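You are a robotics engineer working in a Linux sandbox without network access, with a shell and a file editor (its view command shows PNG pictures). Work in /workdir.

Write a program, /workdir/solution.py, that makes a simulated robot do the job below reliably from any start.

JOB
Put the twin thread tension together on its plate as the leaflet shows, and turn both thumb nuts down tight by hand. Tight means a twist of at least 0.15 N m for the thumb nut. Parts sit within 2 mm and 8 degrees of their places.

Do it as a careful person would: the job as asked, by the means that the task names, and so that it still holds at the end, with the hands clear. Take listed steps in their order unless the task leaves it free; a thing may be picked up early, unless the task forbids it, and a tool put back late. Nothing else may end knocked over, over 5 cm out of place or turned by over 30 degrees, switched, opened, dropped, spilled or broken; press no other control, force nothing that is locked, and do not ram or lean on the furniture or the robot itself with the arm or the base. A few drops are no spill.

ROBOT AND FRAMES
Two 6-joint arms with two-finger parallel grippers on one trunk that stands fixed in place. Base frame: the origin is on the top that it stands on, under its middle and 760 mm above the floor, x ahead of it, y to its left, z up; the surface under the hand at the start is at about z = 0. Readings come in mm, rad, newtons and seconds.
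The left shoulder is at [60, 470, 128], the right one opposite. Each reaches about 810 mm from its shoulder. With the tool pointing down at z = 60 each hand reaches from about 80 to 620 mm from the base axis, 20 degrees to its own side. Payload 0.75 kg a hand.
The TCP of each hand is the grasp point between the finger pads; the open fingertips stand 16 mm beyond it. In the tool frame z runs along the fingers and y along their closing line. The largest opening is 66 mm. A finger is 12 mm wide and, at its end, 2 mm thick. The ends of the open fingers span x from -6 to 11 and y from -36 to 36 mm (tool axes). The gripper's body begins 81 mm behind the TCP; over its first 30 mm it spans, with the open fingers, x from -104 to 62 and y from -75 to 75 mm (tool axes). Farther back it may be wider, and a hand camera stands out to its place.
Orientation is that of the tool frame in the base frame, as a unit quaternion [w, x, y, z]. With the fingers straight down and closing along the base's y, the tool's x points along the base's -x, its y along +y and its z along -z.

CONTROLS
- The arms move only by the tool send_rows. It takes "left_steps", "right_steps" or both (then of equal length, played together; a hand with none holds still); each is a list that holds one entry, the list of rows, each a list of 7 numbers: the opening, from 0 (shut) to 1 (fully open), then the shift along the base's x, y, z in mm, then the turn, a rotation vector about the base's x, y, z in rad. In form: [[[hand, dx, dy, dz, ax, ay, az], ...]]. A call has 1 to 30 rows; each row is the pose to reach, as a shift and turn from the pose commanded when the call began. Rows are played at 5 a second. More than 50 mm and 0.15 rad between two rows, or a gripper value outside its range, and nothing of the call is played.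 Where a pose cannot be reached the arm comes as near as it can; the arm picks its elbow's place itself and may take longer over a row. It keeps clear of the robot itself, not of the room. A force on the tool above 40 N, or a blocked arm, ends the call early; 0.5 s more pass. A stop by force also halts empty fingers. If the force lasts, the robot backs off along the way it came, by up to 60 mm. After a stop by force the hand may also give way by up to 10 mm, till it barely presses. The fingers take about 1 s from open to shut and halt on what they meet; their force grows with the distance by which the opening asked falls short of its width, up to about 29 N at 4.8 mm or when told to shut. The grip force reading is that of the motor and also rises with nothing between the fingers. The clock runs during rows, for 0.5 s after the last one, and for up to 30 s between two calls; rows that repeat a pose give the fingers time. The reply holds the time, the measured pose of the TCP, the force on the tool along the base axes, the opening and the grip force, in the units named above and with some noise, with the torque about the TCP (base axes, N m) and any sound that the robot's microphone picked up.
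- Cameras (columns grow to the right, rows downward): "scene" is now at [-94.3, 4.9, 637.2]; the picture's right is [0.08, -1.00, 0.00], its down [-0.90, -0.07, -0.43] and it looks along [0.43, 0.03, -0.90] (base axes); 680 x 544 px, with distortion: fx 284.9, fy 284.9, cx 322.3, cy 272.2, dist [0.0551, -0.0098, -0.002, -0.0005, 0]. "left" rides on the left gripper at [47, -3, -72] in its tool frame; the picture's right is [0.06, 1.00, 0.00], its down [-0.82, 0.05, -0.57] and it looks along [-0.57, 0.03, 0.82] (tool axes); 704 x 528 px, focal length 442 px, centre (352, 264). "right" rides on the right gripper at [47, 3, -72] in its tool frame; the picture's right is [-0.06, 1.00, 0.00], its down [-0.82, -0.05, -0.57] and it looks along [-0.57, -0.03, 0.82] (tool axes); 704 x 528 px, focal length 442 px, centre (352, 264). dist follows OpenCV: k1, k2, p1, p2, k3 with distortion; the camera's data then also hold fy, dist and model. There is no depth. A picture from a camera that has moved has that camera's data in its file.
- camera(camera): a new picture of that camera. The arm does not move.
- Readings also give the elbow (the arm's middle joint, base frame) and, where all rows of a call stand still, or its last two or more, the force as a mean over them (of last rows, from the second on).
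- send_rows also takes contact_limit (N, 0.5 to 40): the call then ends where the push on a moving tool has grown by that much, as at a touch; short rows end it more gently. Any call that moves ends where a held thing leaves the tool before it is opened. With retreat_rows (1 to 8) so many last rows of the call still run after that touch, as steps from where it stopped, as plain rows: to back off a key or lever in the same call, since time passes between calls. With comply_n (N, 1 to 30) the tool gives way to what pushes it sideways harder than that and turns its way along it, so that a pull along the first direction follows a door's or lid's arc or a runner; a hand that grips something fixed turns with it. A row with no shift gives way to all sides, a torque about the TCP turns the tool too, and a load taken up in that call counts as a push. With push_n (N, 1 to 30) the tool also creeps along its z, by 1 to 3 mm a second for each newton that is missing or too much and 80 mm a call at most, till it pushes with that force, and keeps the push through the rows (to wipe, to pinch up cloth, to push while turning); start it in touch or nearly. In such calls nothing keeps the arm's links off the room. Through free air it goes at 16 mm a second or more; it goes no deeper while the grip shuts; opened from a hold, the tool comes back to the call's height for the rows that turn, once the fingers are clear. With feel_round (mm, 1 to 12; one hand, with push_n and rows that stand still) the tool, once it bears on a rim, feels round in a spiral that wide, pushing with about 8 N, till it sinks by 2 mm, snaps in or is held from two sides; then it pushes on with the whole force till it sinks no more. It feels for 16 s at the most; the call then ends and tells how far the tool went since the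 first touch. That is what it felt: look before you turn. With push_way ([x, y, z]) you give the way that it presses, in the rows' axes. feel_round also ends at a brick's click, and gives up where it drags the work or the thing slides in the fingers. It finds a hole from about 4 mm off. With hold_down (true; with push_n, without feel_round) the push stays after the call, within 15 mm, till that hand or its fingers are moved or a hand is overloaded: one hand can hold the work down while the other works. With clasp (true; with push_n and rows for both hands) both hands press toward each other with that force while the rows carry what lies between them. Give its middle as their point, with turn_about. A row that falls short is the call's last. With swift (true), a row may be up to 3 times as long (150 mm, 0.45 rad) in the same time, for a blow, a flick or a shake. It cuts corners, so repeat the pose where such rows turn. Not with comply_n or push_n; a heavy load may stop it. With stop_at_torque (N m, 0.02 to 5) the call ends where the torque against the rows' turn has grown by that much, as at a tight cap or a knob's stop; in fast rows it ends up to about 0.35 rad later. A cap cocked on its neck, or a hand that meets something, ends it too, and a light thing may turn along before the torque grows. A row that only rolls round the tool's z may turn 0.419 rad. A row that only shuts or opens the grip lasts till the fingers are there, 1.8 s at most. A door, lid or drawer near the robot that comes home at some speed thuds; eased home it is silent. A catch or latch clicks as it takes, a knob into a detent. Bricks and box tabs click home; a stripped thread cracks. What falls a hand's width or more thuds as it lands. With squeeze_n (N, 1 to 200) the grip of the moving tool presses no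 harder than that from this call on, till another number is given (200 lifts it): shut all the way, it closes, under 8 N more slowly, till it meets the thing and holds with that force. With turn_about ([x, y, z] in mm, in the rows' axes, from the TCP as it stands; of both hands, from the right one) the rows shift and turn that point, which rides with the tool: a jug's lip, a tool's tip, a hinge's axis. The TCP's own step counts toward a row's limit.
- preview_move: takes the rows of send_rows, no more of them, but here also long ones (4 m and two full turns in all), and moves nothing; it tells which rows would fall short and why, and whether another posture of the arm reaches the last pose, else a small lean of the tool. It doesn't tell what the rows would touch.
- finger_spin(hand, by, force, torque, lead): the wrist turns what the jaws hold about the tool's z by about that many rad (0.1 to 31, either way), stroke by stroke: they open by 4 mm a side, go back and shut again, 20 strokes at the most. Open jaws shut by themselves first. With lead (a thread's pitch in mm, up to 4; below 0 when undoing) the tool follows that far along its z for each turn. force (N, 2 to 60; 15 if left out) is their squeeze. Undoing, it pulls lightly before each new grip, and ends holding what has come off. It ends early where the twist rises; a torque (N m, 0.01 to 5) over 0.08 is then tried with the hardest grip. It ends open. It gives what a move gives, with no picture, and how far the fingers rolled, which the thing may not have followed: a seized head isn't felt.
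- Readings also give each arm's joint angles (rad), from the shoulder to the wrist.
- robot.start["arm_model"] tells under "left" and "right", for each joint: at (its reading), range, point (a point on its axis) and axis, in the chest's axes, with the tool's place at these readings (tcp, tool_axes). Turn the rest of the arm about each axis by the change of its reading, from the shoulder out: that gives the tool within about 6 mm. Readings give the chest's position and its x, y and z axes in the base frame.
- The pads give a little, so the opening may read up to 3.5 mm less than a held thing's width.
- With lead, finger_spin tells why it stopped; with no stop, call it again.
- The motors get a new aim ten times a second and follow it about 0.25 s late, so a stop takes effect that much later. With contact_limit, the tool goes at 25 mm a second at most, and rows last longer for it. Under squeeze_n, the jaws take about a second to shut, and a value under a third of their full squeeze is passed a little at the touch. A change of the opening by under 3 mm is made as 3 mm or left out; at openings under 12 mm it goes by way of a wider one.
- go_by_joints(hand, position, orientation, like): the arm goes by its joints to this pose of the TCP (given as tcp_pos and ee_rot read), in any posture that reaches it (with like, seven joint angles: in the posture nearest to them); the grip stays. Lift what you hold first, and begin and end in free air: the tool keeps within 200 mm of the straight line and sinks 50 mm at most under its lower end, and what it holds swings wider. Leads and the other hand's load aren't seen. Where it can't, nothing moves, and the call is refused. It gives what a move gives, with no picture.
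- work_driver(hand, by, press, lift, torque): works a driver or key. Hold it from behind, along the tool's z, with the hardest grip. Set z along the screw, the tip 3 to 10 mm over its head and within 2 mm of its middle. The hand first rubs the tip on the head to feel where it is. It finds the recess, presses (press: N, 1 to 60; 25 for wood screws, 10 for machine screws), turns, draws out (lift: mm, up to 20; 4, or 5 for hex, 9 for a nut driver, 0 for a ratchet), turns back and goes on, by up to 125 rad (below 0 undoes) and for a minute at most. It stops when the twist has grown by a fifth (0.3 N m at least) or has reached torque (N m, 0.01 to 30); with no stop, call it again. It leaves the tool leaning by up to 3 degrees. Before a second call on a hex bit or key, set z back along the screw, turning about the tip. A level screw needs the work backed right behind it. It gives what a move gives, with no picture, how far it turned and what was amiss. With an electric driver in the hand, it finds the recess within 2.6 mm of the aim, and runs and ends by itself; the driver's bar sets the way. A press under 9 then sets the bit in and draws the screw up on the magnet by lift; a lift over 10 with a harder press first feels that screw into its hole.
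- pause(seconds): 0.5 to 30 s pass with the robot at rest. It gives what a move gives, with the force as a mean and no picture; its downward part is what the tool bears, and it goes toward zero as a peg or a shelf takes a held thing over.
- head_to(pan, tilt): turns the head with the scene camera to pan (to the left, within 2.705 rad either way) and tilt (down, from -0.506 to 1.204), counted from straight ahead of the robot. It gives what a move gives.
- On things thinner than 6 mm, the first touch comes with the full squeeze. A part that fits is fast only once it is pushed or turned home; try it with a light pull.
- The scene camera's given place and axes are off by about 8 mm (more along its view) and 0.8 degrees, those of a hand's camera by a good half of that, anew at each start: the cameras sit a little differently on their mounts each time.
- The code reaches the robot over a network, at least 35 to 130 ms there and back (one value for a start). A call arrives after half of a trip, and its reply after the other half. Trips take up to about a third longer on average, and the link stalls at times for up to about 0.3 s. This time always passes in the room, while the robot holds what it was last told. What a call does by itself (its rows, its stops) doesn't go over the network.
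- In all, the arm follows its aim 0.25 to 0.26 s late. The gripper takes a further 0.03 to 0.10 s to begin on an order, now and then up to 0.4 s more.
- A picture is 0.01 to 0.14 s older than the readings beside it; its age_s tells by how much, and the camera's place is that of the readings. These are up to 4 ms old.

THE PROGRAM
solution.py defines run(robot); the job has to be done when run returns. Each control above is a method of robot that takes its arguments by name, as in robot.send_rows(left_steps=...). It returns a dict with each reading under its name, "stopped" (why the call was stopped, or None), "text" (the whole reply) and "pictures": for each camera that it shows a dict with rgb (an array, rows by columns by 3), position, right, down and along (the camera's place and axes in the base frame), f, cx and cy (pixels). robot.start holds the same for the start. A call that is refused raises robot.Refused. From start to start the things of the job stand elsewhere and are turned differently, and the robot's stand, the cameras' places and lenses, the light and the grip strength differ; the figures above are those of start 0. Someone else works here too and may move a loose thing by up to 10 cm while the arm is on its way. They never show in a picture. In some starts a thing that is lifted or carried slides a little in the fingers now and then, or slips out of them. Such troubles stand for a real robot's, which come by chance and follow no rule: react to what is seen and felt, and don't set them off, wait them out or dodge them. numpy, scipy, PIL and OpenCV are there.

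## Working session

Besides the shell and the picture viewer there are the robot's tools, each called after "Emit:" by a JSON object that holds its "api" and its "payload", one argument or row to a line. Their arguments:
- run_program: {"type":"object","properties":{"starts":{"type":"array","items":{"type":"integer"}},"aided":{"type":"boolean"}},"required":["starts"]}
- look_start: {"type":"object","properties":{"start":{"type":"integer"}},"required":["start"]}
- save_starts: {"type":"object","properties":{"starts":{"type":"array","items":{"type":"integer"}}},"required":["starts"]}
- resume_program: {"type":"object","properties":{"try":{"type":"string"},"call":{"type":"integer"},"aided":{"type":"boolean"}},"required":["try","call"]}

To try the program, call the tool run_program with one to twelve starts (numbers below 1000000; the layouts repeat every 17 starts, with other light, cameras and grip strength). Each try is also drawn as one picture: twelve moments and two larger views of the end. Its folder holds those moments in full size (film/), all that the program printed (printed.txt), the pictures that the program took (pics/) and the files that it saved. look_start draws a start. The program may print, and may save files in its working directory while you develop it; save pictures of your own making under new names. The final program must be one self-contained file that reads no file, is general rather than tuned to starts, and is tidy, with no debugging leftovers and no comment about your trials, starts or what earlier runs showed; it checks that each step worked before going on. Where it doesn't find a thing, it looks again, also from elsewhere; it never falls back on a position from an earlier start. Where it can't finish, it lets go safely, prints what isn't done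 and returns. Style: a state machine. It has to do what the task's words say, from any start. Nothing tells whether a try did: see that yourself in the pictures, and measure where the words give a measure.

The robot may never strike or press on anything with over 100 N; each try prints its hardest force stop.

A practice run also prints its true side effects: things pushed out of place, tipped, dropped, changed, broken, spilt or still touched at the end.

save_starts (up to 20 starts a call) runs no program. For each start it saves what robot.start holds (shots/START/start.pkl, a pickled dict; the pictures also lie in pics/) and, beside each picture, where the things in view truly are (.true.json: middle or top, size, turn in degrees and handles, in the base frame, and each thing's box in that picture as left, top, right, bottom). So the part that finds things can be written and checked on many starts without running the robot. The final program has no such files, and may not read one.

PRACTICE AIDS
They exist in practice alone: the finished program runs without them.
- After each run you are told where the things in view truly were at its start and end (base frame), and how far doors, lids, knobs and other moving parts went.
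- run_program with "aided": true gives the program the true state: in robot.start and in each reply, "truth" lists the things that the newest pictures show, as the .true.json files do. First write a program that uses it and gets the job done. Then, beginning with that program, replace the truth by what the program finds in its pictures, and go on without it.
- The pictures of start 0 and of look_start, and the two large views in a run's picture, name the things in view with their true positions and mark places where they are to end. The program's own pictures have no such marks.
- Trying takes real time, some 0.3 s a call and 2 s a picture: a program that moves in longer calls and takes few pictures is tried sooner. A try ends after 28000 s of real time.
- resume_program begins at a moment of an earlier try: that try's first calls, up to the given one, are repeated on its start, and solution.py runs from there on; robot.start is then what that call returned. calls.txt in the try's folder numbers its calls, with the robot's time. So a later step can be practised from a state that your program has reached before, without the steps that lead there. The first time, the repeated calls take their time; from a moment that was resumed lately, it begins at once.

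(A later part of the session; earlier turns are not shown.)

View /tmp/a.png

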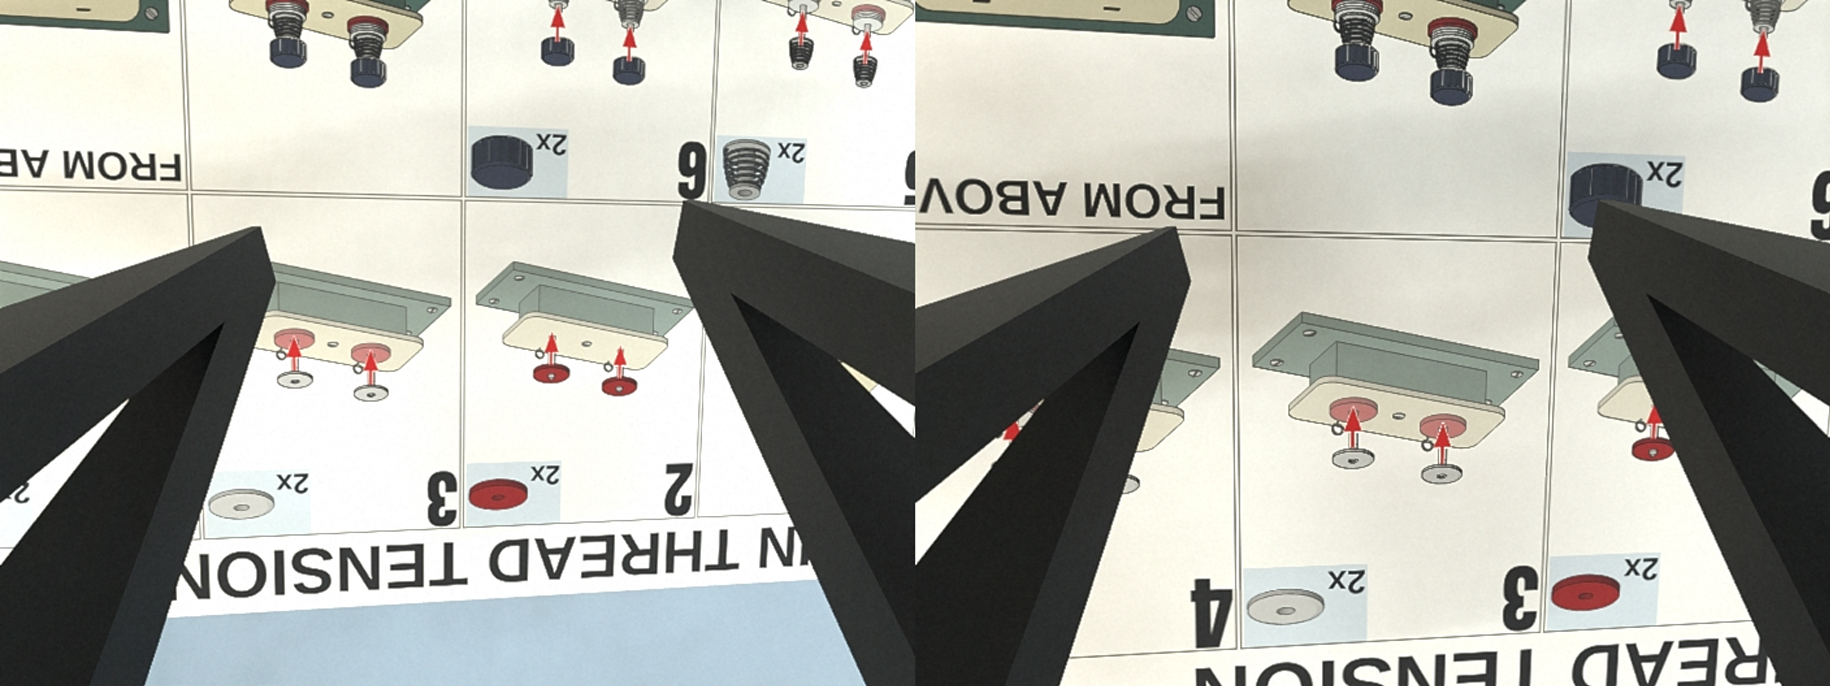

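```bash
cd /workdir; ls dev runs; wc -l dev/*.py; cat dev/build.sh; cat dev/p7_job.py
```

```text
dev:
build.sh
calib.py
common.py
e1.py
e10.py
e2.py
e3.py
e4.py
e5.py
e6.py
e7.py
e8.py
e9.py
kin.py
mkresume.py
mont.py
old
p1_geom.py
p2_edges.py
p3_models.py
p4_scene.py
p5_arm.py
p7_job.py
p9_debug.py
plot.py
r_state.py
resume.py
runs.py
show.py
t_fit.py
t_scene.py
tr.sh
viz.py
x1.py
xlib.py

runs:
002_start3
003_start0
004_start0
005_start0
006_start0
006_start13
006_start5
006_start7
007_start0
008_start0
008_start13
008_start5
008_start7
009_start0
009_start8
010_start8
011_start0
011_start8
012_start8
013_start8
014_start0
014_start1
014_start5
014_start8
016_start10
016_start11
016_start12
016_start14
016_start15
016_start16
016_start2
016_start4
016_start5
016_start6
016_start8
016_start9
017_start2
     31 dev/calib.py
      6 dev/common.py
     20 dev/e1.py
     22 dev/e10.py
     23 dev/e2.py
     24 dev/e3.py
     30 dev/e4.py
     85 dev/e5.py
     53 dev/e6.py
     97 dev/e7.py
     31 dev/e8.py
     30 dev/e9.py
     25 dev/kin.py
     30 dev/mkresume.py
     20 dev/mont.py
     53 dev/p1_geom.py
    230 dev/p2_edges.py
     99 dev/p3_models.py
     70 dev/p4_scene.py
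    228 dev/p5_arm.py
    350 dev/p7_job.py
     94 dev/p9_debug.py
     25 dev/plot.py
     30 dev/r_state.py
     47 dev/resume.py
     13 dev/runs.py
     16 dev/show.py
     25 dev/t_fit.py
     17 dev/t_scene.py
     13 dev/viz.py
     30 dev/x1.py
     65 dev/xlib.py
   1932 total
#!/bin/bash
cd /workdir/dev; cat p1_geom.py p2_edges.py p3_models.py p4_scene.py p5_arm.py "$@" > ../solution.py; python -c "import ast;ast.parse(open('/workdir/solution.py').read())"


# ---------------------------------------------------------------- the job

FIRM_TWIST = 0.22
Grasp = namedtuple('Grasp', 'yaw lean pinch')


def sure(fit, what, least=0.6):
    if fit.share < least:
        raise Trouble(f'{what} is not where it was expected')
    return fit.pose


def tilt(pose):
    return math.acos(np.clip(pose[2, 2], -1, 1))


def apart(a, b):
    return math.hypot(a[0] - b[0], a[1] - b[1])


class Station:
    """A stud, the arm on its side, and what that arm knows of the things around it."""

    def __init__(self, robot, name, side):
        self.name, self.side, self.arm = name, side, Arm(robot, name, side)
        self.tip = stud_foot(side) + (STUD_TIP - SLAB_TOP) * Z
        self.rest = fingers_down(np.array([220.0, side * 370, 200]))
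        self.stack, self.pegged = [], []
        self.plate = self.board = self.shift = None

    @property
    def seat(self):
        return stud_foot(self.side) + Z * sum(kind.height for kind, _ in self.stack)


class Job:
    """The state machine. Each state is a method that returns the next state."""
    TRIES = 6

    def __init__(self, robot):
        self.robot = robot
        self.stations = [Station(robot, 'left', 1), Station(robot, 'right', -1)]
        self.steps = [(kind, station) for kind in LEAFLET_ORDER for station in self.stations]
        self.kind, self.station = self.steps[0]
        self.view = self.earlier = self.part = self.grasp = self.grip = None
        self.troubles, self.free_twists, self.tight = 0, [], False

    @property
    def arm(self):
        return self.station.arm

    def outline(self, eye):
        return part_outline(self.kind, eye)

    def plate_outline(self, eye, added=()):
        return plate_outline(eye, [*added, *(part for station in self.stations for part in station.stack)])

    def run(self):
        state = self.prepare
        while state:
            try:
                state = state()
            except (Trouble, self.robot.Refused) as trouble:
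                print(f'{self.station.name} {self.kind.name}: {trouble}')
                self.troubles += 1
                state = self.retreat if self.troubles < self.TRIES else None

    # -- finding things

    def prepare(self):
        self.robot.head_to(pan=0, tilt=1.12)
        for station in self.stations:
            station.arm.anchor()
            station.arm.move(station.rest)
            station.arm.calibrate()
        return self.survey

    def survey(self):
        self.view = TopView(self.robot.camera(camera='scene')['pictures']['scene'])
        if not self.troubles:
            self.earlier = self.view
        station, arm = self.station, self.arm
        if station.plate is None:
            rough = self.view.plate()
            if rough is None:
                raise Trouble('the plate is not in view')
            arm.move(fingers_down(carry(rough, 0.6 * station.tip * Y) + (-25, 0, 175)))
            fit = arm.measure(arm.look(), self.plate_outline, rough, (20, 15, 0.08), 150 * Z, 130)
            station.plate = arm.learn(sure(fit, 'the plate'))
            station.shift = (station.plate - rough)[:3, 3] * (1, 1, 0)
        boards = self.view.boards()
        if len(boards) == 2:
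            station.board = frame(station.shift) @ max(boards, key=lambda board: station.side * board[1, 3])
        return self.seek_on_table if self.kind is NUT else self.seek_on_board

    def seek_on_board(self):
        station, arm = self.station, self.arm
        if station.board is None:
            raise Trouble('the peg board is not in view')
        arm.move(fingers_down(station.board[:3, 3] + 170 * Z, -1.2 * station.side, (-45, 0, 0)))
        shot = arm.look()
        fit = arm.measure(shot, board_outline, station.board, (15, 12, 0.06), 150 * Z, 130)
        board = sure(fit, 'the peg board')
        station.pegged = []
        for peg in PEGS:
            shares = {kind: arm.measure(shot, partial(part_outline, kind), board @ frame(peg), (1.5, 1.5, 0.005)).share
                      for kind in (PAD, DISC, SPRING)}
            station.pegged += [(kind, peg) for kind in shares if shares[kind] == max(*shares.values(), 0.65)][:1]
        fit = arm.measure(shot, partial(board_outline, parts=station.pegged), board, (5, 5, 0.03))
        station.board = arm.learn(fit.pose)
        pegs = [peg for kind, peg in station.pegged if kind is self.kind]
        if len(pegs) < self.steps.count(self.steps[0]):
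            return self.seek_on_table
        self.part = station.board @ frame(pegs[0])
        return self.take

    def seek_on_table(self):
        station, arm = self.station, self.arm
        places = self.view.changes(self.earlier)[:4]
        if self.kind is NUT:
            tips = at_height(carry(station.plate, [other.tip for other in self.stations]) - station.shift,
                             self.view.eye, TopView.LEVEL)
            nuts = [place for place in self.view.nuts() if min(apart(place, tip) for tip in tips) > 30]
            places = sorted(nuts[:len(self.steps)], key=lambda place: -station.side * place[1])[:1] + places
        for place in places:
            self.part = frame(place + station.shift)
            self.choose_grasp(150, 120)
            arm.move(self.at_part(160), self.at_part(120))
            fit = arm.measure(arm.look(), self.outline, self.part, (12, 4, 0.01), reach=100)
            if fit.share > 0.7:
                self.part = fit.pose
                return self.take
        raise Trouble('it is not to be found')

    # -- taking a part

    def at_part(self, height=0):
        """The tool's pose for the chosen grasp, this far above the part."""
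        return fingers_down(self.part[:3, 3] + height * Z, self.grasp.yaw, self.grasp.pinch, self.grasp.lean)

    def clearance(self, pose):
        """The least gap between the hand and the things around the part, the leaflet included."""
        station, points = self.station, carry(pose, hand_points(2 * self.kind.radius + 16))
        posts = [(carry(station.plate, (0, y, SLAB_TOP)), 42) for y in (-55, -20, 20, 55)]
        posts += [(carry(station.plate, other.tip + 10 * Z), 17) for other in self.stations]
        if station.board is not None:
            posts += [(carry(station.board, peg + SPRING.height * Z), 12) for peg in PEGS]
        gaps = [np.maximum(np.linalg.norm(points[:, :2] - top[:2], axis=1) - radius, points[:, 2] - top[2])
                for top, radius in posts if apart(top, self.part[:, 3]) > 15]
        leaflet = max(self.part[0, 3] + 30, station.plate[0, 3] + 90) + 0.49 * points[:, 2]
        return np.min(gaps + [leaflet - points[:, 0]])

    def choose_grasp(self, high, low):
        """Takes the grasp with the most room among those that the arm reaches at these heights."""
        arm, side = self.arm, self.station.side
        out = unit((self.part[:3, 3] - arm.chain.shoulder) * (1, 1, 0))
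        outward = math.atan2(out[1], out[0])
        depth = FINGERTIP + 3 if self.kind is NUT else FINGERTIP - (4 if self.part[2, 3] > 15 else 0)
        rated = []
        for lean in (0, 0.2, 0.35):
            for yaw in outward + np.arange(-20, 21) * 0.15:
                if -2.8 < side * yaw < 1.8:
                    self.grasp = Grasp(yaw, lean, np.array([PINCH_X + 9 * lean, 0, depth]))
                    room = min(self.clearance(self.at_part(low)), 25)
                    rated.append((room - 3 * abs(yaw - outward) - 60 * lean, self.grasp))
        for _, self.grasp in sorted(rated, key=lambda item: -item[0]):
            if arm.can_move(self.at_part(high), self.at_part(low), frame(-3 * out) @ self.at_part(low)):
                return
        raise Trouble('no grasp reaches it')

    def holds(self):
        return self.arm.opening == 0 and -6 < self.arm.width - 2 * self.kind.radius < 2

    def take(self):
        self.choose_grasp(100, 0)
        kind, arm, pinch = self.kind, self.arm, self.grasp.pinch
        arm.opening = 2 * kind.radius + 16
        arm.move(self.at_part(max(120 - self.part[2, 3], 75)), self.at_part(42))
        self.part = sure(arm.measure(arm.look(), self.outline, self.part, (5, 4, 0.005), reach=30), 'it')
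        arm.settle(self.at_part(4), pinch, 2, 3, 4)
        self.part = sure(arm.measure(arm.look(), self.outline, self.part, (3, 3, 0.005)), 'it')
        arm.settle(self.at_part(), pinch, 0.8, 2.5, 2)
        arm.set_fingers(0, squeeze_n=12 if kind is PAD else 200)
        if not self.holds():
            raise Trouble('the fingers did not close on it')
        self.grip = inverse(arm.pose) @ self.part
        fit = arm.measure(arm.look(), self.outline, self.part, (2, 2, 0.03), kind.height * Z)
        self.grip = inverse(arm.pose) @ sure(fit, 'it')
        arm.move(lifted(arm.pose, 20), step=5)
        return self.bring

    # -- putting it on its stud

    def over_stud(self, height):
        """The tool's pose that holds the part upright on the stud's axis, this far above the tip."""
        plate, pose = self.station.plate, fingers_down(np.zeros(3))
        pose = frame(axes=turn_onto((pose @ self.grip)[:3, 2], plate[:3, 2])) @ pose
        return frame(carry(plate, self.station.tip + height * Z) - carry(pose, self.grip[:3, 3])) @ pose

    def see_plate(self, shot, part, slack):
        """Measures the plate past the part; gives the part's pose from the tip of the stud."""
        station, arm = self.station, self.arm
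        shot.block(carry(inverse(arm.pose @ arm.mount) @ part, part_hull(self.kind)))
        fit = arm.measure(shot, self.plate_outline, station.plate, slack, station.tip)
        station.plate = sure(fit, 'the plate', 0.5)
        return inverse(station.plate @ frame(station.tip)) @ part

    def compare(self, slack=(1.5, 1.5, 0.006), slide=(2, 2, 0.05)):
        """Looks at the held part and the plate; gives the part's pose from the tip of the stud."""
        arm = self.arm
        shot = arm.look()
        fit = arm.measure(shot, self.outline, arm.pose @ self.grip, slide, self.kind.height * Z)
        self.grip = inverse(arm.pose) @ sure(fit, 'it', 0.5)
        return self.see_plate(shot, fit.pose, slack)

    def bring(self):
        arm, over = self.arm, self.over_stud(28)
        arm.move(lifted(arm.pose, max(over[2, 3] - arm.pose[2, 3], 0)), over)
        self.compare((5, 5, 0.02), (3, 3, 0.1))
        return self.thread

    def thread(self):
        arm = self.arm
        arm.settle(self.over_stud(8), self.grip[:3, 3], 1.5, 2, 4)
        self.compare()
        arm.settle(self.over_stud(3.5), self.grip[:3, 3], 0.6, 1.5, 3)
        part, stalls = self.compare(), 0
        for _ in range(16):
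            height, aside = part[2, 3], np.linalg.norm(part[:2, 3])
            if height < -2.2 and aside < 1.5:
                return self.lower
            if tilt(part) > 0.2 or aside > 5 or stalls > 5:
                break
            if aside > (1.0 if stalls == 0 else 0.5) and (height > 1 or stalls > 1):
                arm.nudge([BASE, WRIST], [0, 1], -part[:2, 3], self.grip[:3, 3])
            else:
                arm.nudge([SHOULDER], [2], [-3], self.grip[:3, 3])
            part = self.compare()
            stalls = stalls + 1 if height - 0.4 < part[2, 3] < 1 else 0
        raise Trouble('it did not go onto the stud')

    def lower(self):
        station, arm = self.station, self.arm
        if self.kind is NUT:
            self.part = arm.pose @ self.grip
            return self.start_nut
        drop = FINGERTIP - self.grip[2, 3] + 6
        place = carry(station.plate, station.seat + max(drop, 3) * Z)
        arm.move(frame(place - carry(arm.pose, self.grip[:3, 3])) @ arm.pose, step=4)
        if self.compare()[2, 3] > -5:
            raise Trouble('it does not slide down the stud')
        arm.let_go(2 * self.kind.radius + 14)
        return self.check

    def check(self):
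        """Looks from aside whether the part is on the stud, and whether it sits in its place."""
        station, arm, kind, seat = self.station, self.arm, self.kind, self.station.seat
        tip = carry(station.plate, station.tip)
        arm.move(lifted(arm.pose, max(tip[2] + 40 - arm.pose[2, 3], 0)), step=12)
        arm.opening, self.grip = FULL_OPENING, None
        arm.move(fingers_down(tip + (-20, 0, 40)))
        shot = arm.look()
        outline = partial(self.plate_outline, added=[(kind, seat)])
        station.plate = sure(arm.measure(shot, outline, station.plate, (3, 3, 0.015), station.tip), 'the plate')
        for rise in np.arange(0, (station.tip - seat)[2], 6):
            fit = arm.measure(shot, self.outline, station.plate @ frame(seat + rise * Z), (0.5, 3, 0.03))
            self.part, part = fit.pose, inverse(station.plate @ frame(seat)) @ fit.pose
            print('SEATED', station.name, kind.name, part[:3, 3], round(tilt(part), 2), round(fit.share, 2), file=OUT)
            if fit.share > 0.55 and part[2, 3] > -2.5:
                if kind is NUT and not self.tight:
                    return self.start_nut
                return self.advance if part[2, 3] < 2.5 and tilt(part) < 0.14 else self.take
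        self.free_twists, self.tight = [], False
        raise Trouble('it is not on the stud')

    def advance(self):
        self.station.stack.append((self.kind, self.station.seat))
        self.arm.move(lifted(self.arm.pose, 20), self.station.rest)
        self.steps.pop(0)
        self.troubles, self.free_twists, self.tight = 0, [], False
        if not self.steps:
            return None
        self.kind, self.station = self.steps[0]
        return self.survey

    # -- turning a nut down

    def start_nut(self):
        self.arm.let_go(44)
        self.grip = frame((0, 0, FINGERTIP + 1), np.diag([-1.0, 1, -1]))
        self.free_twists.append(0.06)
        return self.run_down

    def run_down(self):
        """One stroke: grips the nut and turns it by half a turn, or until it resists."""
        station, arm = self.station, self.arm
        shot = arm.look()
        self.part = sure(arm.measure(shot, self.outline, self.part, (3, 3, 0.03), NUT.height * Z), 'it')
        height = self.see_plate(shot, self.part, (3, 3, 0.015))[2, 3]
        gap = height + (station.tip - station.seat)[2]
        print('NUT gap', round(gap, 2), (inverse(arm.pose) @ self.part)[:3, 3], self.free_twists[-1:], file=OUT)
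        if len(self.free_twists) > 24:
            raise Trouble('it does not run down the thread')
        arm.settle(self.over_stud(height), self.grip[:3, 3], 1.8, 4, 4)
        arm.roll(-1.5)
        arm.set_fingers(0, squeeze_n=200)
        if not self.holds():
            raise Trouble('the fingers did not close on it')
        try:
            arm.roll(3, step=0.4 if gap > 1.4 else 0.11, stop_at_torque=FIRM_TWIST)
        except Trouble:
            if gap > 1.4:
                raise
            return self.tighten
        self.free_twists.append(arm.twist)
        arm.set_fingers(40)
        arm.roll(-1.5)
        return self.run_down

    def tighten(self):
        """Leans on the nut until the twist exceeds that of the free strokes by enough."""
        arm, needed = self.arm, FIRM_TWIST + np.median(self.free_twists)
        for _ in range(12):
            arm.roll(0.015)
            print('TWIST', round(arm.twist, 3), round(needed, 3), arm.angles[ROLL], file=OUT)
            self.tight = arm.twist > needed
            if self.tight:
                break
        arm.let_go(40)
        return self.check

    # -- when a step has failed

    def retreat(self):
        arm = self.arm
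        if self.free_twists or not self.holds():
            arm.let_go(min(max(arm.width + 10, 2 * self.kind.radius + 16), FULL_OPENING))
        arm.move(lifted(arm.pose, max(150 - arm.pose[2, 3], 0)), step=12)
        arm.anchor()
        if self.grip is not None:
            return self.bring if self.holds() else self.check
        arm.opening = FULL_OPENING
        arm.move(self.station.rest)
        return self.survey


def run(robot):
    Job(robot).run()
```

```bash
cd /workdir; cat dev/p5_arm.py dev/p9_debug.py
```

```text
# ---------------------------------------------------------------- the arms

JOINTS = [0, 1, 3, 4, 5, 6]
BASE, SHOULDER, ELBOW, FOREARM, WRIST, ROLL = range(6)


class Trouble(Exception):
    """A step did not come off."""


def fingers_down(position, yaw=0.0, point=(0, 0, 0), lean=0.0):
    """The tool pose that points down and has this point of the tool at position."""
    axes = turn(Z * yaw) @ np.diag([-1.0, 1, -1]) @ turn(Y * lean)
    return frame(position - axes @ point, axes)


def lifted(pose, height):
    return frame(Z * height) @ pose


class Chain:
    """The kinematics of an arm, from the robot's own model of it."""

    def __init__(self, model, chest):
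        self.at = np.array(model['at'])[JOINTS]
        self.points = np.array(model['point'])[JOINTS] + chest
        self.axes = unit(np.array(model['axis'])[JOINTS])
        self.tool = frame(model['tcp'] + chest, turn(turn_of(np.transpose(model['tool_axes']))))
        self.roll_sign = np.sign(self.axes[ROLL] @ self.tool[:3, 2])
        self.points[ROLL], self.axes[ROLL] = self.tool[:3, 3], self.roll_sign * self.tool[:3, 2]
        self.shoulder = self.points[SHOULDER]
        self.wrist = carry(inverse(self.tool), self.points[WRIST])
        self.length = np.linalg.norm(np.diff(self.points[[SHOULDER, ELBOW, WRIST]], axis=0), axis=1).sum()

    def pose(self, angles, point=(0, 0, 0)):
        """The tool's pose, and how a point of it shifts and turns with each joint."""
        moved, pivots, axes = np.eye(4), [], []
        for pivot, axis, angle in zip(self.points, self.axes, angles - self.at):
            pivots.append(carry(moved, pivot))
            axes.append(moved[:3, :3] @ axis)
            moved = moved @ swing(turn(axis * angle), pivot)
        pose = moved @ self.tool
        return pose, np.hstack([np.cross(axes, carry(pose, point) - pivots), axes]).T

    def leaned(self, pose):
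        """The pose, leaned outward about the TCP as far as the arm needs to reach it."""
        axis = unit(np.cross(pose[:3, 3] - self.shoulder, Z))
        for _ in range(50):
            if np.linalg.norm(carry(pose, self.wrist) - self.shoulder) < self.length - 12:
                return pose
            pose = swing(turn(0.01 * axis), pose[:3, 3]) @ pose
        raise Trouble('a place is out of reach')

    def solve(self, goal, angles):
        """The joint angles for a pose, in the posture nearest to the given angles."""
        for _ in range(30):
            pose, slopes = self.pose(angles)
            miss = np.concatenate([goal[:3, 3] - pose[:3, 3], turn_of(goal[:3, :3] @ pose[:3, :3].T)])
            step = np.linalg.lstsq(slopes, miss, rcond=1e-5)[0]
            angles = angles + step / max(1, np.abs(step).max() / 0.4)
            if np.abs(step).max() < 1e-5:
                break
        return angles

    def slack(self, angles):
        """How far each joint's aim leads it while it turns down and up, by sag and friction."""
        reach = np.linalg.norm((self.pose(angles)[0][:3, 3] - self.shoulder)[:2])
        return (np.array([-3, -3 - 0.082 * reach, -9 - 0.02 * reach, -3, -4, -4]) / 1000,
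                np.array([3, 7 - 0.021 * reach, 3 - 0.008 * reach, 3, 5, 4]) / 1000)


class Arm:
    """One arm with its camera. Poses are in the base frame as this arm's camera has taught it."""

    def __init__(self, robot, name, side):
        self.robot, self.name, self.side = robot, name, side
        self.chain = Chain(robot.start['arm_model'][name], np.array(robot.start['chest position']))
        self.bias = np.zeros(6)
        self.doubt = np.diag(np.array([0, 0.015, 0.02, 0.035, 0.035, 0]) ** 2)
        self.opening = FULL_OPENING
        self.note(robot.start)
        self.mount = inverse(self.pose) @ Shot(robot.start['pictures'][name]).read
        self.aim = self.taught_at = self.angles

    def note(self, reply):
        read = frame(reply[self.name + '_tcp_pos'],
                     Rotation.from_quat(np.roll(reply[self.name + '_ee_rot'], -1)).as_matrix())
        self.angles = self.chain.solve(read, np.array(reply[self.name + '_joint angles'])[JOINTS])
        self.width = reply[self.name + '_gripper_width']
        self.force = np.array(reply[self.name + '_wrist_force'])
        self.twist = -read[:3, 2] @ reply[self.name + '_wrist_torque']
        self.reply = reply

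    @property
    def pose(self):
        return self.chain.pose(self.angles + self.bias)[0]

    # -- moving

    def anchor(self):
        """Sends the arm to where it stands, so that its commanded pose is known exactly."""
        self.aim = self.angles
        pose = self.chain.pose(self.aim)[0]
        self.note(self.robot.go_by_joints(
            hand=self.name, position=pose[:3, 3].tolist(), like=self.reply[self.name + '_joint angles'],
            orientation=np.roll(Rotation.from_matrix(pose[:3, :3]).as_quat(), 1).tolist()))

    def rows(self, aims):
        start = self.chain.pose(self.aim)[0]
        rows = [[self.opening / FULL_OPENING, *(pose[:3, 3] - start[:3, 3]),
                 *turn_of(pose[:3, :3] @ start[:3, :3].T)]
                for pose, _ in map(self.chain.pose, aims)]
        return {self.name + '_steps': [np.array(rows).tolist()]}

    def send(self, aims, rest=1, **options):
        """Commands these joint angles in turn."""
        aims = aims + aims[-1:] * rest
        for batch in (aims[k:k + 30] for k in range(0, len(aims), 30)):
            self.note(self.robot.send_rows(**self.rows(batch), **options))
            if self.reply['stopped'] or 'out of reach' in self.reply['text']:
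                self.aim = self.angles
                raise Trouble(f'the {self.name} arm was stopped: {self.reply["stopped"] or "out of reach"}')
            self.aim = batch[-1]

    def plan(self, goals, step):
        """The aims that take the tool along straight lines through these poses."""
        here, path = self.pose, [self.angles]
        for goal in map(self.chain.leaned, goals):
            shift, twist = goal[:3, 3] - here[:3, 3], turn_of(goal[:3, :3] @ here[:3, :3].T)
            count = 1 + int(max(np.linalg.norm(shift), np.linalg.norm(twist) * 280) / step)
            for share in np.arange(1, count + 1) / count:
                between = frame(here[:3, 3] + share * shift, turn(share * twist) @ here[:3, :3])
                path.append(self.chain.solve(between, path[-1] + self.bias) - self.bias)
            here = goal
        lead, aims = self.aim - self.angles, []
        for angles, ahead in zip(path, path[1:] + path[-1:]):
            lead = np.clip(lead + 10 * (ahead - angles), *self.chain.slack(angles))
            aims.append(angles + lead)
        return aims

    def move(self, *goals, step=25):
        self.send(self.plan(goals, step))

    def can_move(self, *goals):
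        try:
            return 'fall short' not in self.robot.preview_move(**self.rows(self.plan(goals, 60)[-30:]))['text']
        except Trouble:
            return False

    def nudge(self, joints, axes, shift, point):
        """Shifts a point of the tool along some base axes, using as many joints and no others."""
        slopes = self.chain.pose(self.angles + self.bias, point)[1]
        step = np.zeros(6)
        step[joints] = np.linalg.solve(slopes[np.ix_(axes, joints)], shift)
        lead = self.aim - self.angles
        low, high = self.chain.slack(self.angles)
        taut = np.clip(lead + 10 * step, np.minimum(low, lead), np.maximum(high, lead))
        self.send([self.angles + taut, self.angles + taut + step])

    def settle(self, goal, point, across, below, above):
        """Brings a point of the tool to its place at goal, within these distances (mm)."""
        goal = self.chain.leaned(goal)
        for _ in range(16):
            miss = carry(goal, point) - carry(self.pose, point)
            aside = np.linalg.norm(miss[:2])
            if aside > 4 or abs(miss[2]) > 7 or np.linalg.norm(np.cross(goal[:3, 2], self.pose[:3, 2])) > 0.03:
                self.move(goal, step=8)
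            elif not -above < miss[2] < below:
                self.nudge([SHOULDER], [2], miss[2:], point)
            elif aside > across:
                self.nudge([BASE, WRIST], [0, 1], miss[:2], point)
            else:
                return True
        return False

    def roll(self, by, step=0.4, **options):
        """Turns the hand about its own axis, clockwise as seen from behind it."""
        count = 1 + int(abs(by) / step)
        way = np.eye(6)[ROLL] * self.chain.roll_sign * by / count
        self.send([self.aim + way * (k + 1) for k in range(count)], rest=2, **options)

    def set_fingers(self, opening, **options):
        self.opening = opening
        self.send([self.aim], rest=4, **options)

    def let_go(self, opening):
        """Stops pressing on anything, then opens."""
        self.move()
        self.set_fingers(opening)

    # -- seeing

    def calibrate(self):
        """Finds how the camera sits on the hand from the edges of the open fingers."""
        fit = self.snap().fit(lambda eye: fingers_outline(self.width), inverse(self.mount), (6, 6, 0.03), reach=70)
        if fit.share < 0.7:
            raise Trouble(f'the {self.name} camera does not show its fingers')
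        self.mount = inverse(fit.pose)

    def snap(self):
        return Shot(self.robot.camera(camera=self.name)['pictures'][self.name])

    def look(self):
        shot = self.snap()
        for side in (1, -1):
            finger = np.vstack([finger_corners(self.width, side, rise) for rise in (0, 70)])
            shot.block(carry(inverse(self.mount), finger))
        return shot

    def measure(self, shot, outline, expected, slack, pivot=(0, 0, 0), reach=0):
        """Fits an outline to a picture just taken; the poses are in the base frame."""
        eye = self.pose @ self.mount
        fit = shot.fit(outline, inverse(eye) @ expected, slack, pivot, reach)
        return fit._replace(pose=eye @ fit.pose)

    def learn(self, level):
        """Corrects the joints' offsets by the measured pose of a thing that stands on the table."""
        seen = inverse(self.pose) @ level
        self.doubt = self.doubt + np.diag([0, 1, 1, 1, 1, 0]) * 1e-4 * np.sum((self.angles - self.taught_at) ** 2)
        slopes = self.chain.pose(self.angles + self.bias, seen[:3, 3])[1][2:5]
        miss = np.array([-level[2, 3], *turn_of(turn_onto(level[:3, 2], Z))[:2]])
        noise = np.diag([1.5, 0.006, 0.006]) ** 2
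        gain = self.doubt @ slopes.T @ np.linalg.inv(slopes @ self.doubt @ slopes.T + noise)
        self.bias, self.doubt = self.bias + gain @ miss, self.doubt - gain @ slopes @ self.doubt
        self.taught_at = self.angles
        return self.pose @ seen


import pickle, json, sys, time
np.set_printoptions(precision=2, suppress=True, linewidth=220)
LOG = dict(moves=[], fits=[], shots=[], states=[], scenes=[])
CALLS = [0]
TAG = ['']
OUT = open('trace.txt', 'w')
def trace(*a): print(*a, file=OUT, flush=True)
import builtins
def print(*a, **k):
    if 'file' not in k: builtins.print(f'#{CALLS[0]}', *a, file=OUT, flush=True)
    builtins.print(*a, **k)
class Spy:
    def __init__(s, r): s.r = r; s.start = r.start; s.Refused = r.Refused; s.truth = None
    def __getattr__(s, n):
        f = getattr(s.r, n)
        def g(**k):
            CALLS[0] += 1
            out = f(**k)
            if out.get('truth'): s.truth = out['truth']
            extra = [l for l in out['text'].split('\n') if l and not l.startswith(('left_', 'right_', 'chest', 'head', 'clock')) and 'joints allow' not in l]
            if n == 'camera' and k['camera'] == 'scene': LOG['scenes'].append(dict(call=CALLS[0], truth=out.get('truth'), **{a: b for a, b in out['pictures']['scene'].items() if a != 'rgb'})); trace(f'   #{CALLS[0]} scene')
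            elif n not in ('send_rows', 'camera'): trace(f'   #{CALLS[0]} {n}', ' | '.join(extra)[:200])
            elif n == 'send_rows' and extra and (out['stopped'] or len(extra) > 1 or 'rows' not in extra[0][:40]): trace(f'   #{CALLS[0]} !!', ' | '.join(extra)[:500])
            return out
        return g
_send = Arm.send
def send(self, aims, rest=1, **o):
    q0, a0 = self.angles, self.aim
    who = sys._getframe(1).f_code.co_name
    try: _send(self, aims, rest, **o)
    finally:
        LOG['moves'].append(dict(call=CALLS[0], arm=self.name, who=who, q0=q0, a0=a0, aims=np.array(aims[-3:]), want=getattr(self, 'want', None), got=self.angles, n=len(aims), force=self.force, tag=TAG[0], tcp=self.chain.pose(self.angles)[0][:3, 3], clock=self.reply['clock']))
        e = self.pose[:3, 3] - self.want[:3, 3] if who == 'move' and self.want is not None else ''
        trace(f'   #{CALLS[0]} {self.name[0]} {who[:5]} n={len(aims)} daim', np.round((aims[-1] - a0) * 1000).astype(int), 'dq', np.round((self.angles - q0) * 1000).astype(int), 'lead', np.round((self.aim - self.angles) * 1000).astype(int), 'at', np.round(self.pose[:3, 3], 1), 'F', self.force, 'w', self.width, 'err', e)
Arm.send = send
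_plan = Arm.plan
def plan(self, goals, step):
    self.want = goals[-1] if goals else None
    return _plan(self, goals, step)
Arm.plan = plan
_snap = Arm.snap
def snap(self):
    s = _snap(self); s.call = CALLS[0]; s.k = 0
    LOG['shots'].append(dict(call=s.call, arm=self.name, pose=self.pose, mount=self.mount, width=self.width, read=s.read, angles=self.angles, bias=self.bias, truth=self.robot.truth))
    return s
Arm.snap = snap
_measure = Arm.measure
def measure(self, shot, outline, expected, *a, **k):
    fit = _measure(self, shot, outline, expected, *a, **k); pose, share, count = fit; count = int(count)
    T = inverse(self.pose @ self.mount) @ pose
    name = getattr(outline, '__name__', None) or outline.func.__name__ + ''.join(' ' + x.name for x in outline.args if hasattr(x, 'name'))
    if share > 0.5 or not name.startswith('part_outline'): trace(f'   #{shot.call} fit {name} {share:.2f}/{count} at', pose[:3, 3], 'moved', pose[:3, 3] - expected[:3, 3], 'tilt', pose[:2, 2] * 57.3)
    pts, px, n, t = shot.lay(outline, T)
    state = np.zeros(len(px), int)
    if len(px):
        off, st = shot.steps(px, n, t, 2.5); state = np.where(shot.clear(px), np.where((np.abs(off) < 1.2) & (st > 5), 1, 2), 0)
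    LOG['fits'].append(dict(call=shot.call, arm=self.name, T=T, px=px.astype(np.float32), state=state, share=share, count=count, expected=inverse(self.pose @ self.mount) @ expected, tag=TAG[0], name=name))
    return fit
Arm.measure = measure
_compare = Job.compare
def compare(self, *a, **k):
    p = _compare(self, *a, **k); trace(f'   #{CALLS[0]} OFFSET', p[:3, 3], 'tilt', p[:2, 2] * 57.3, 'grip', self.grip[:3, 3], self.grip[:2, 2] * 57.3); return p
Job.compare = compare
def plain(v):
    if isinstance(v, (Station, Arm, Chain)): return ('obj', type(v).__name__, {k: plain(x) for k, x in vars(v).items() if k not in ('robot', 'reply')})
    if isinstance(v, Kind): return ('kind', v.name)
    if hasattr(v, '_fields'): return ('named', type(v).__name__, [plain(x) for x in v])
    if isinstance(v, np.ndarray): return ('arr', v.tolist())
    if isinstance(v, list): return [plain(x) for x in v]
    if isinstance(v, tuple): return ('tup', [plain(x) for x in v])
    if isinstance(v, (np.floating, np.integer, np.bool_)): return v.item()
    if isinstance(v, (int, float, str, bool)) or v is None: return v
    return None
def spy_state(name):
    f = getattr(Job, name)
    def g(self):
        TAG[0] = f'{self.station.name} {self.kind.name} {name}'
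        trace(f'== #{CALLS[0]} {TAG[0]} t={self.arm.reply.get("clock")}')
        LOG['states'].append(dict(call=CALLS[0], name=name, stations=plain(self.stations), left=len(self.steps), rest={k: plain(v) for k, v in vars(self).items() if k not in ('robot', 'stations', 'steps', 'station')}))
        return f(self)
    g.__name__ = name
    setattr(Job, name, g)
for name in 'prepare survey seek_on_board seek_on_table take bring thread lower check advance start_nut tighten retreat give_up set_down finish run_down press search fetch'.split():
    if hasattr(Job, name): spy_state(name)
_run = run
def run(robot):
    t0 = time.process_time()
    try: _run(Spy(robot))
    finally:
        import gzip
        pickle.dump(LOG, gzip.open('log.pkl.gz', 'wb'))
        print('cpu', round(time.process_time() - t0), 'calls', CALLS[0])
```

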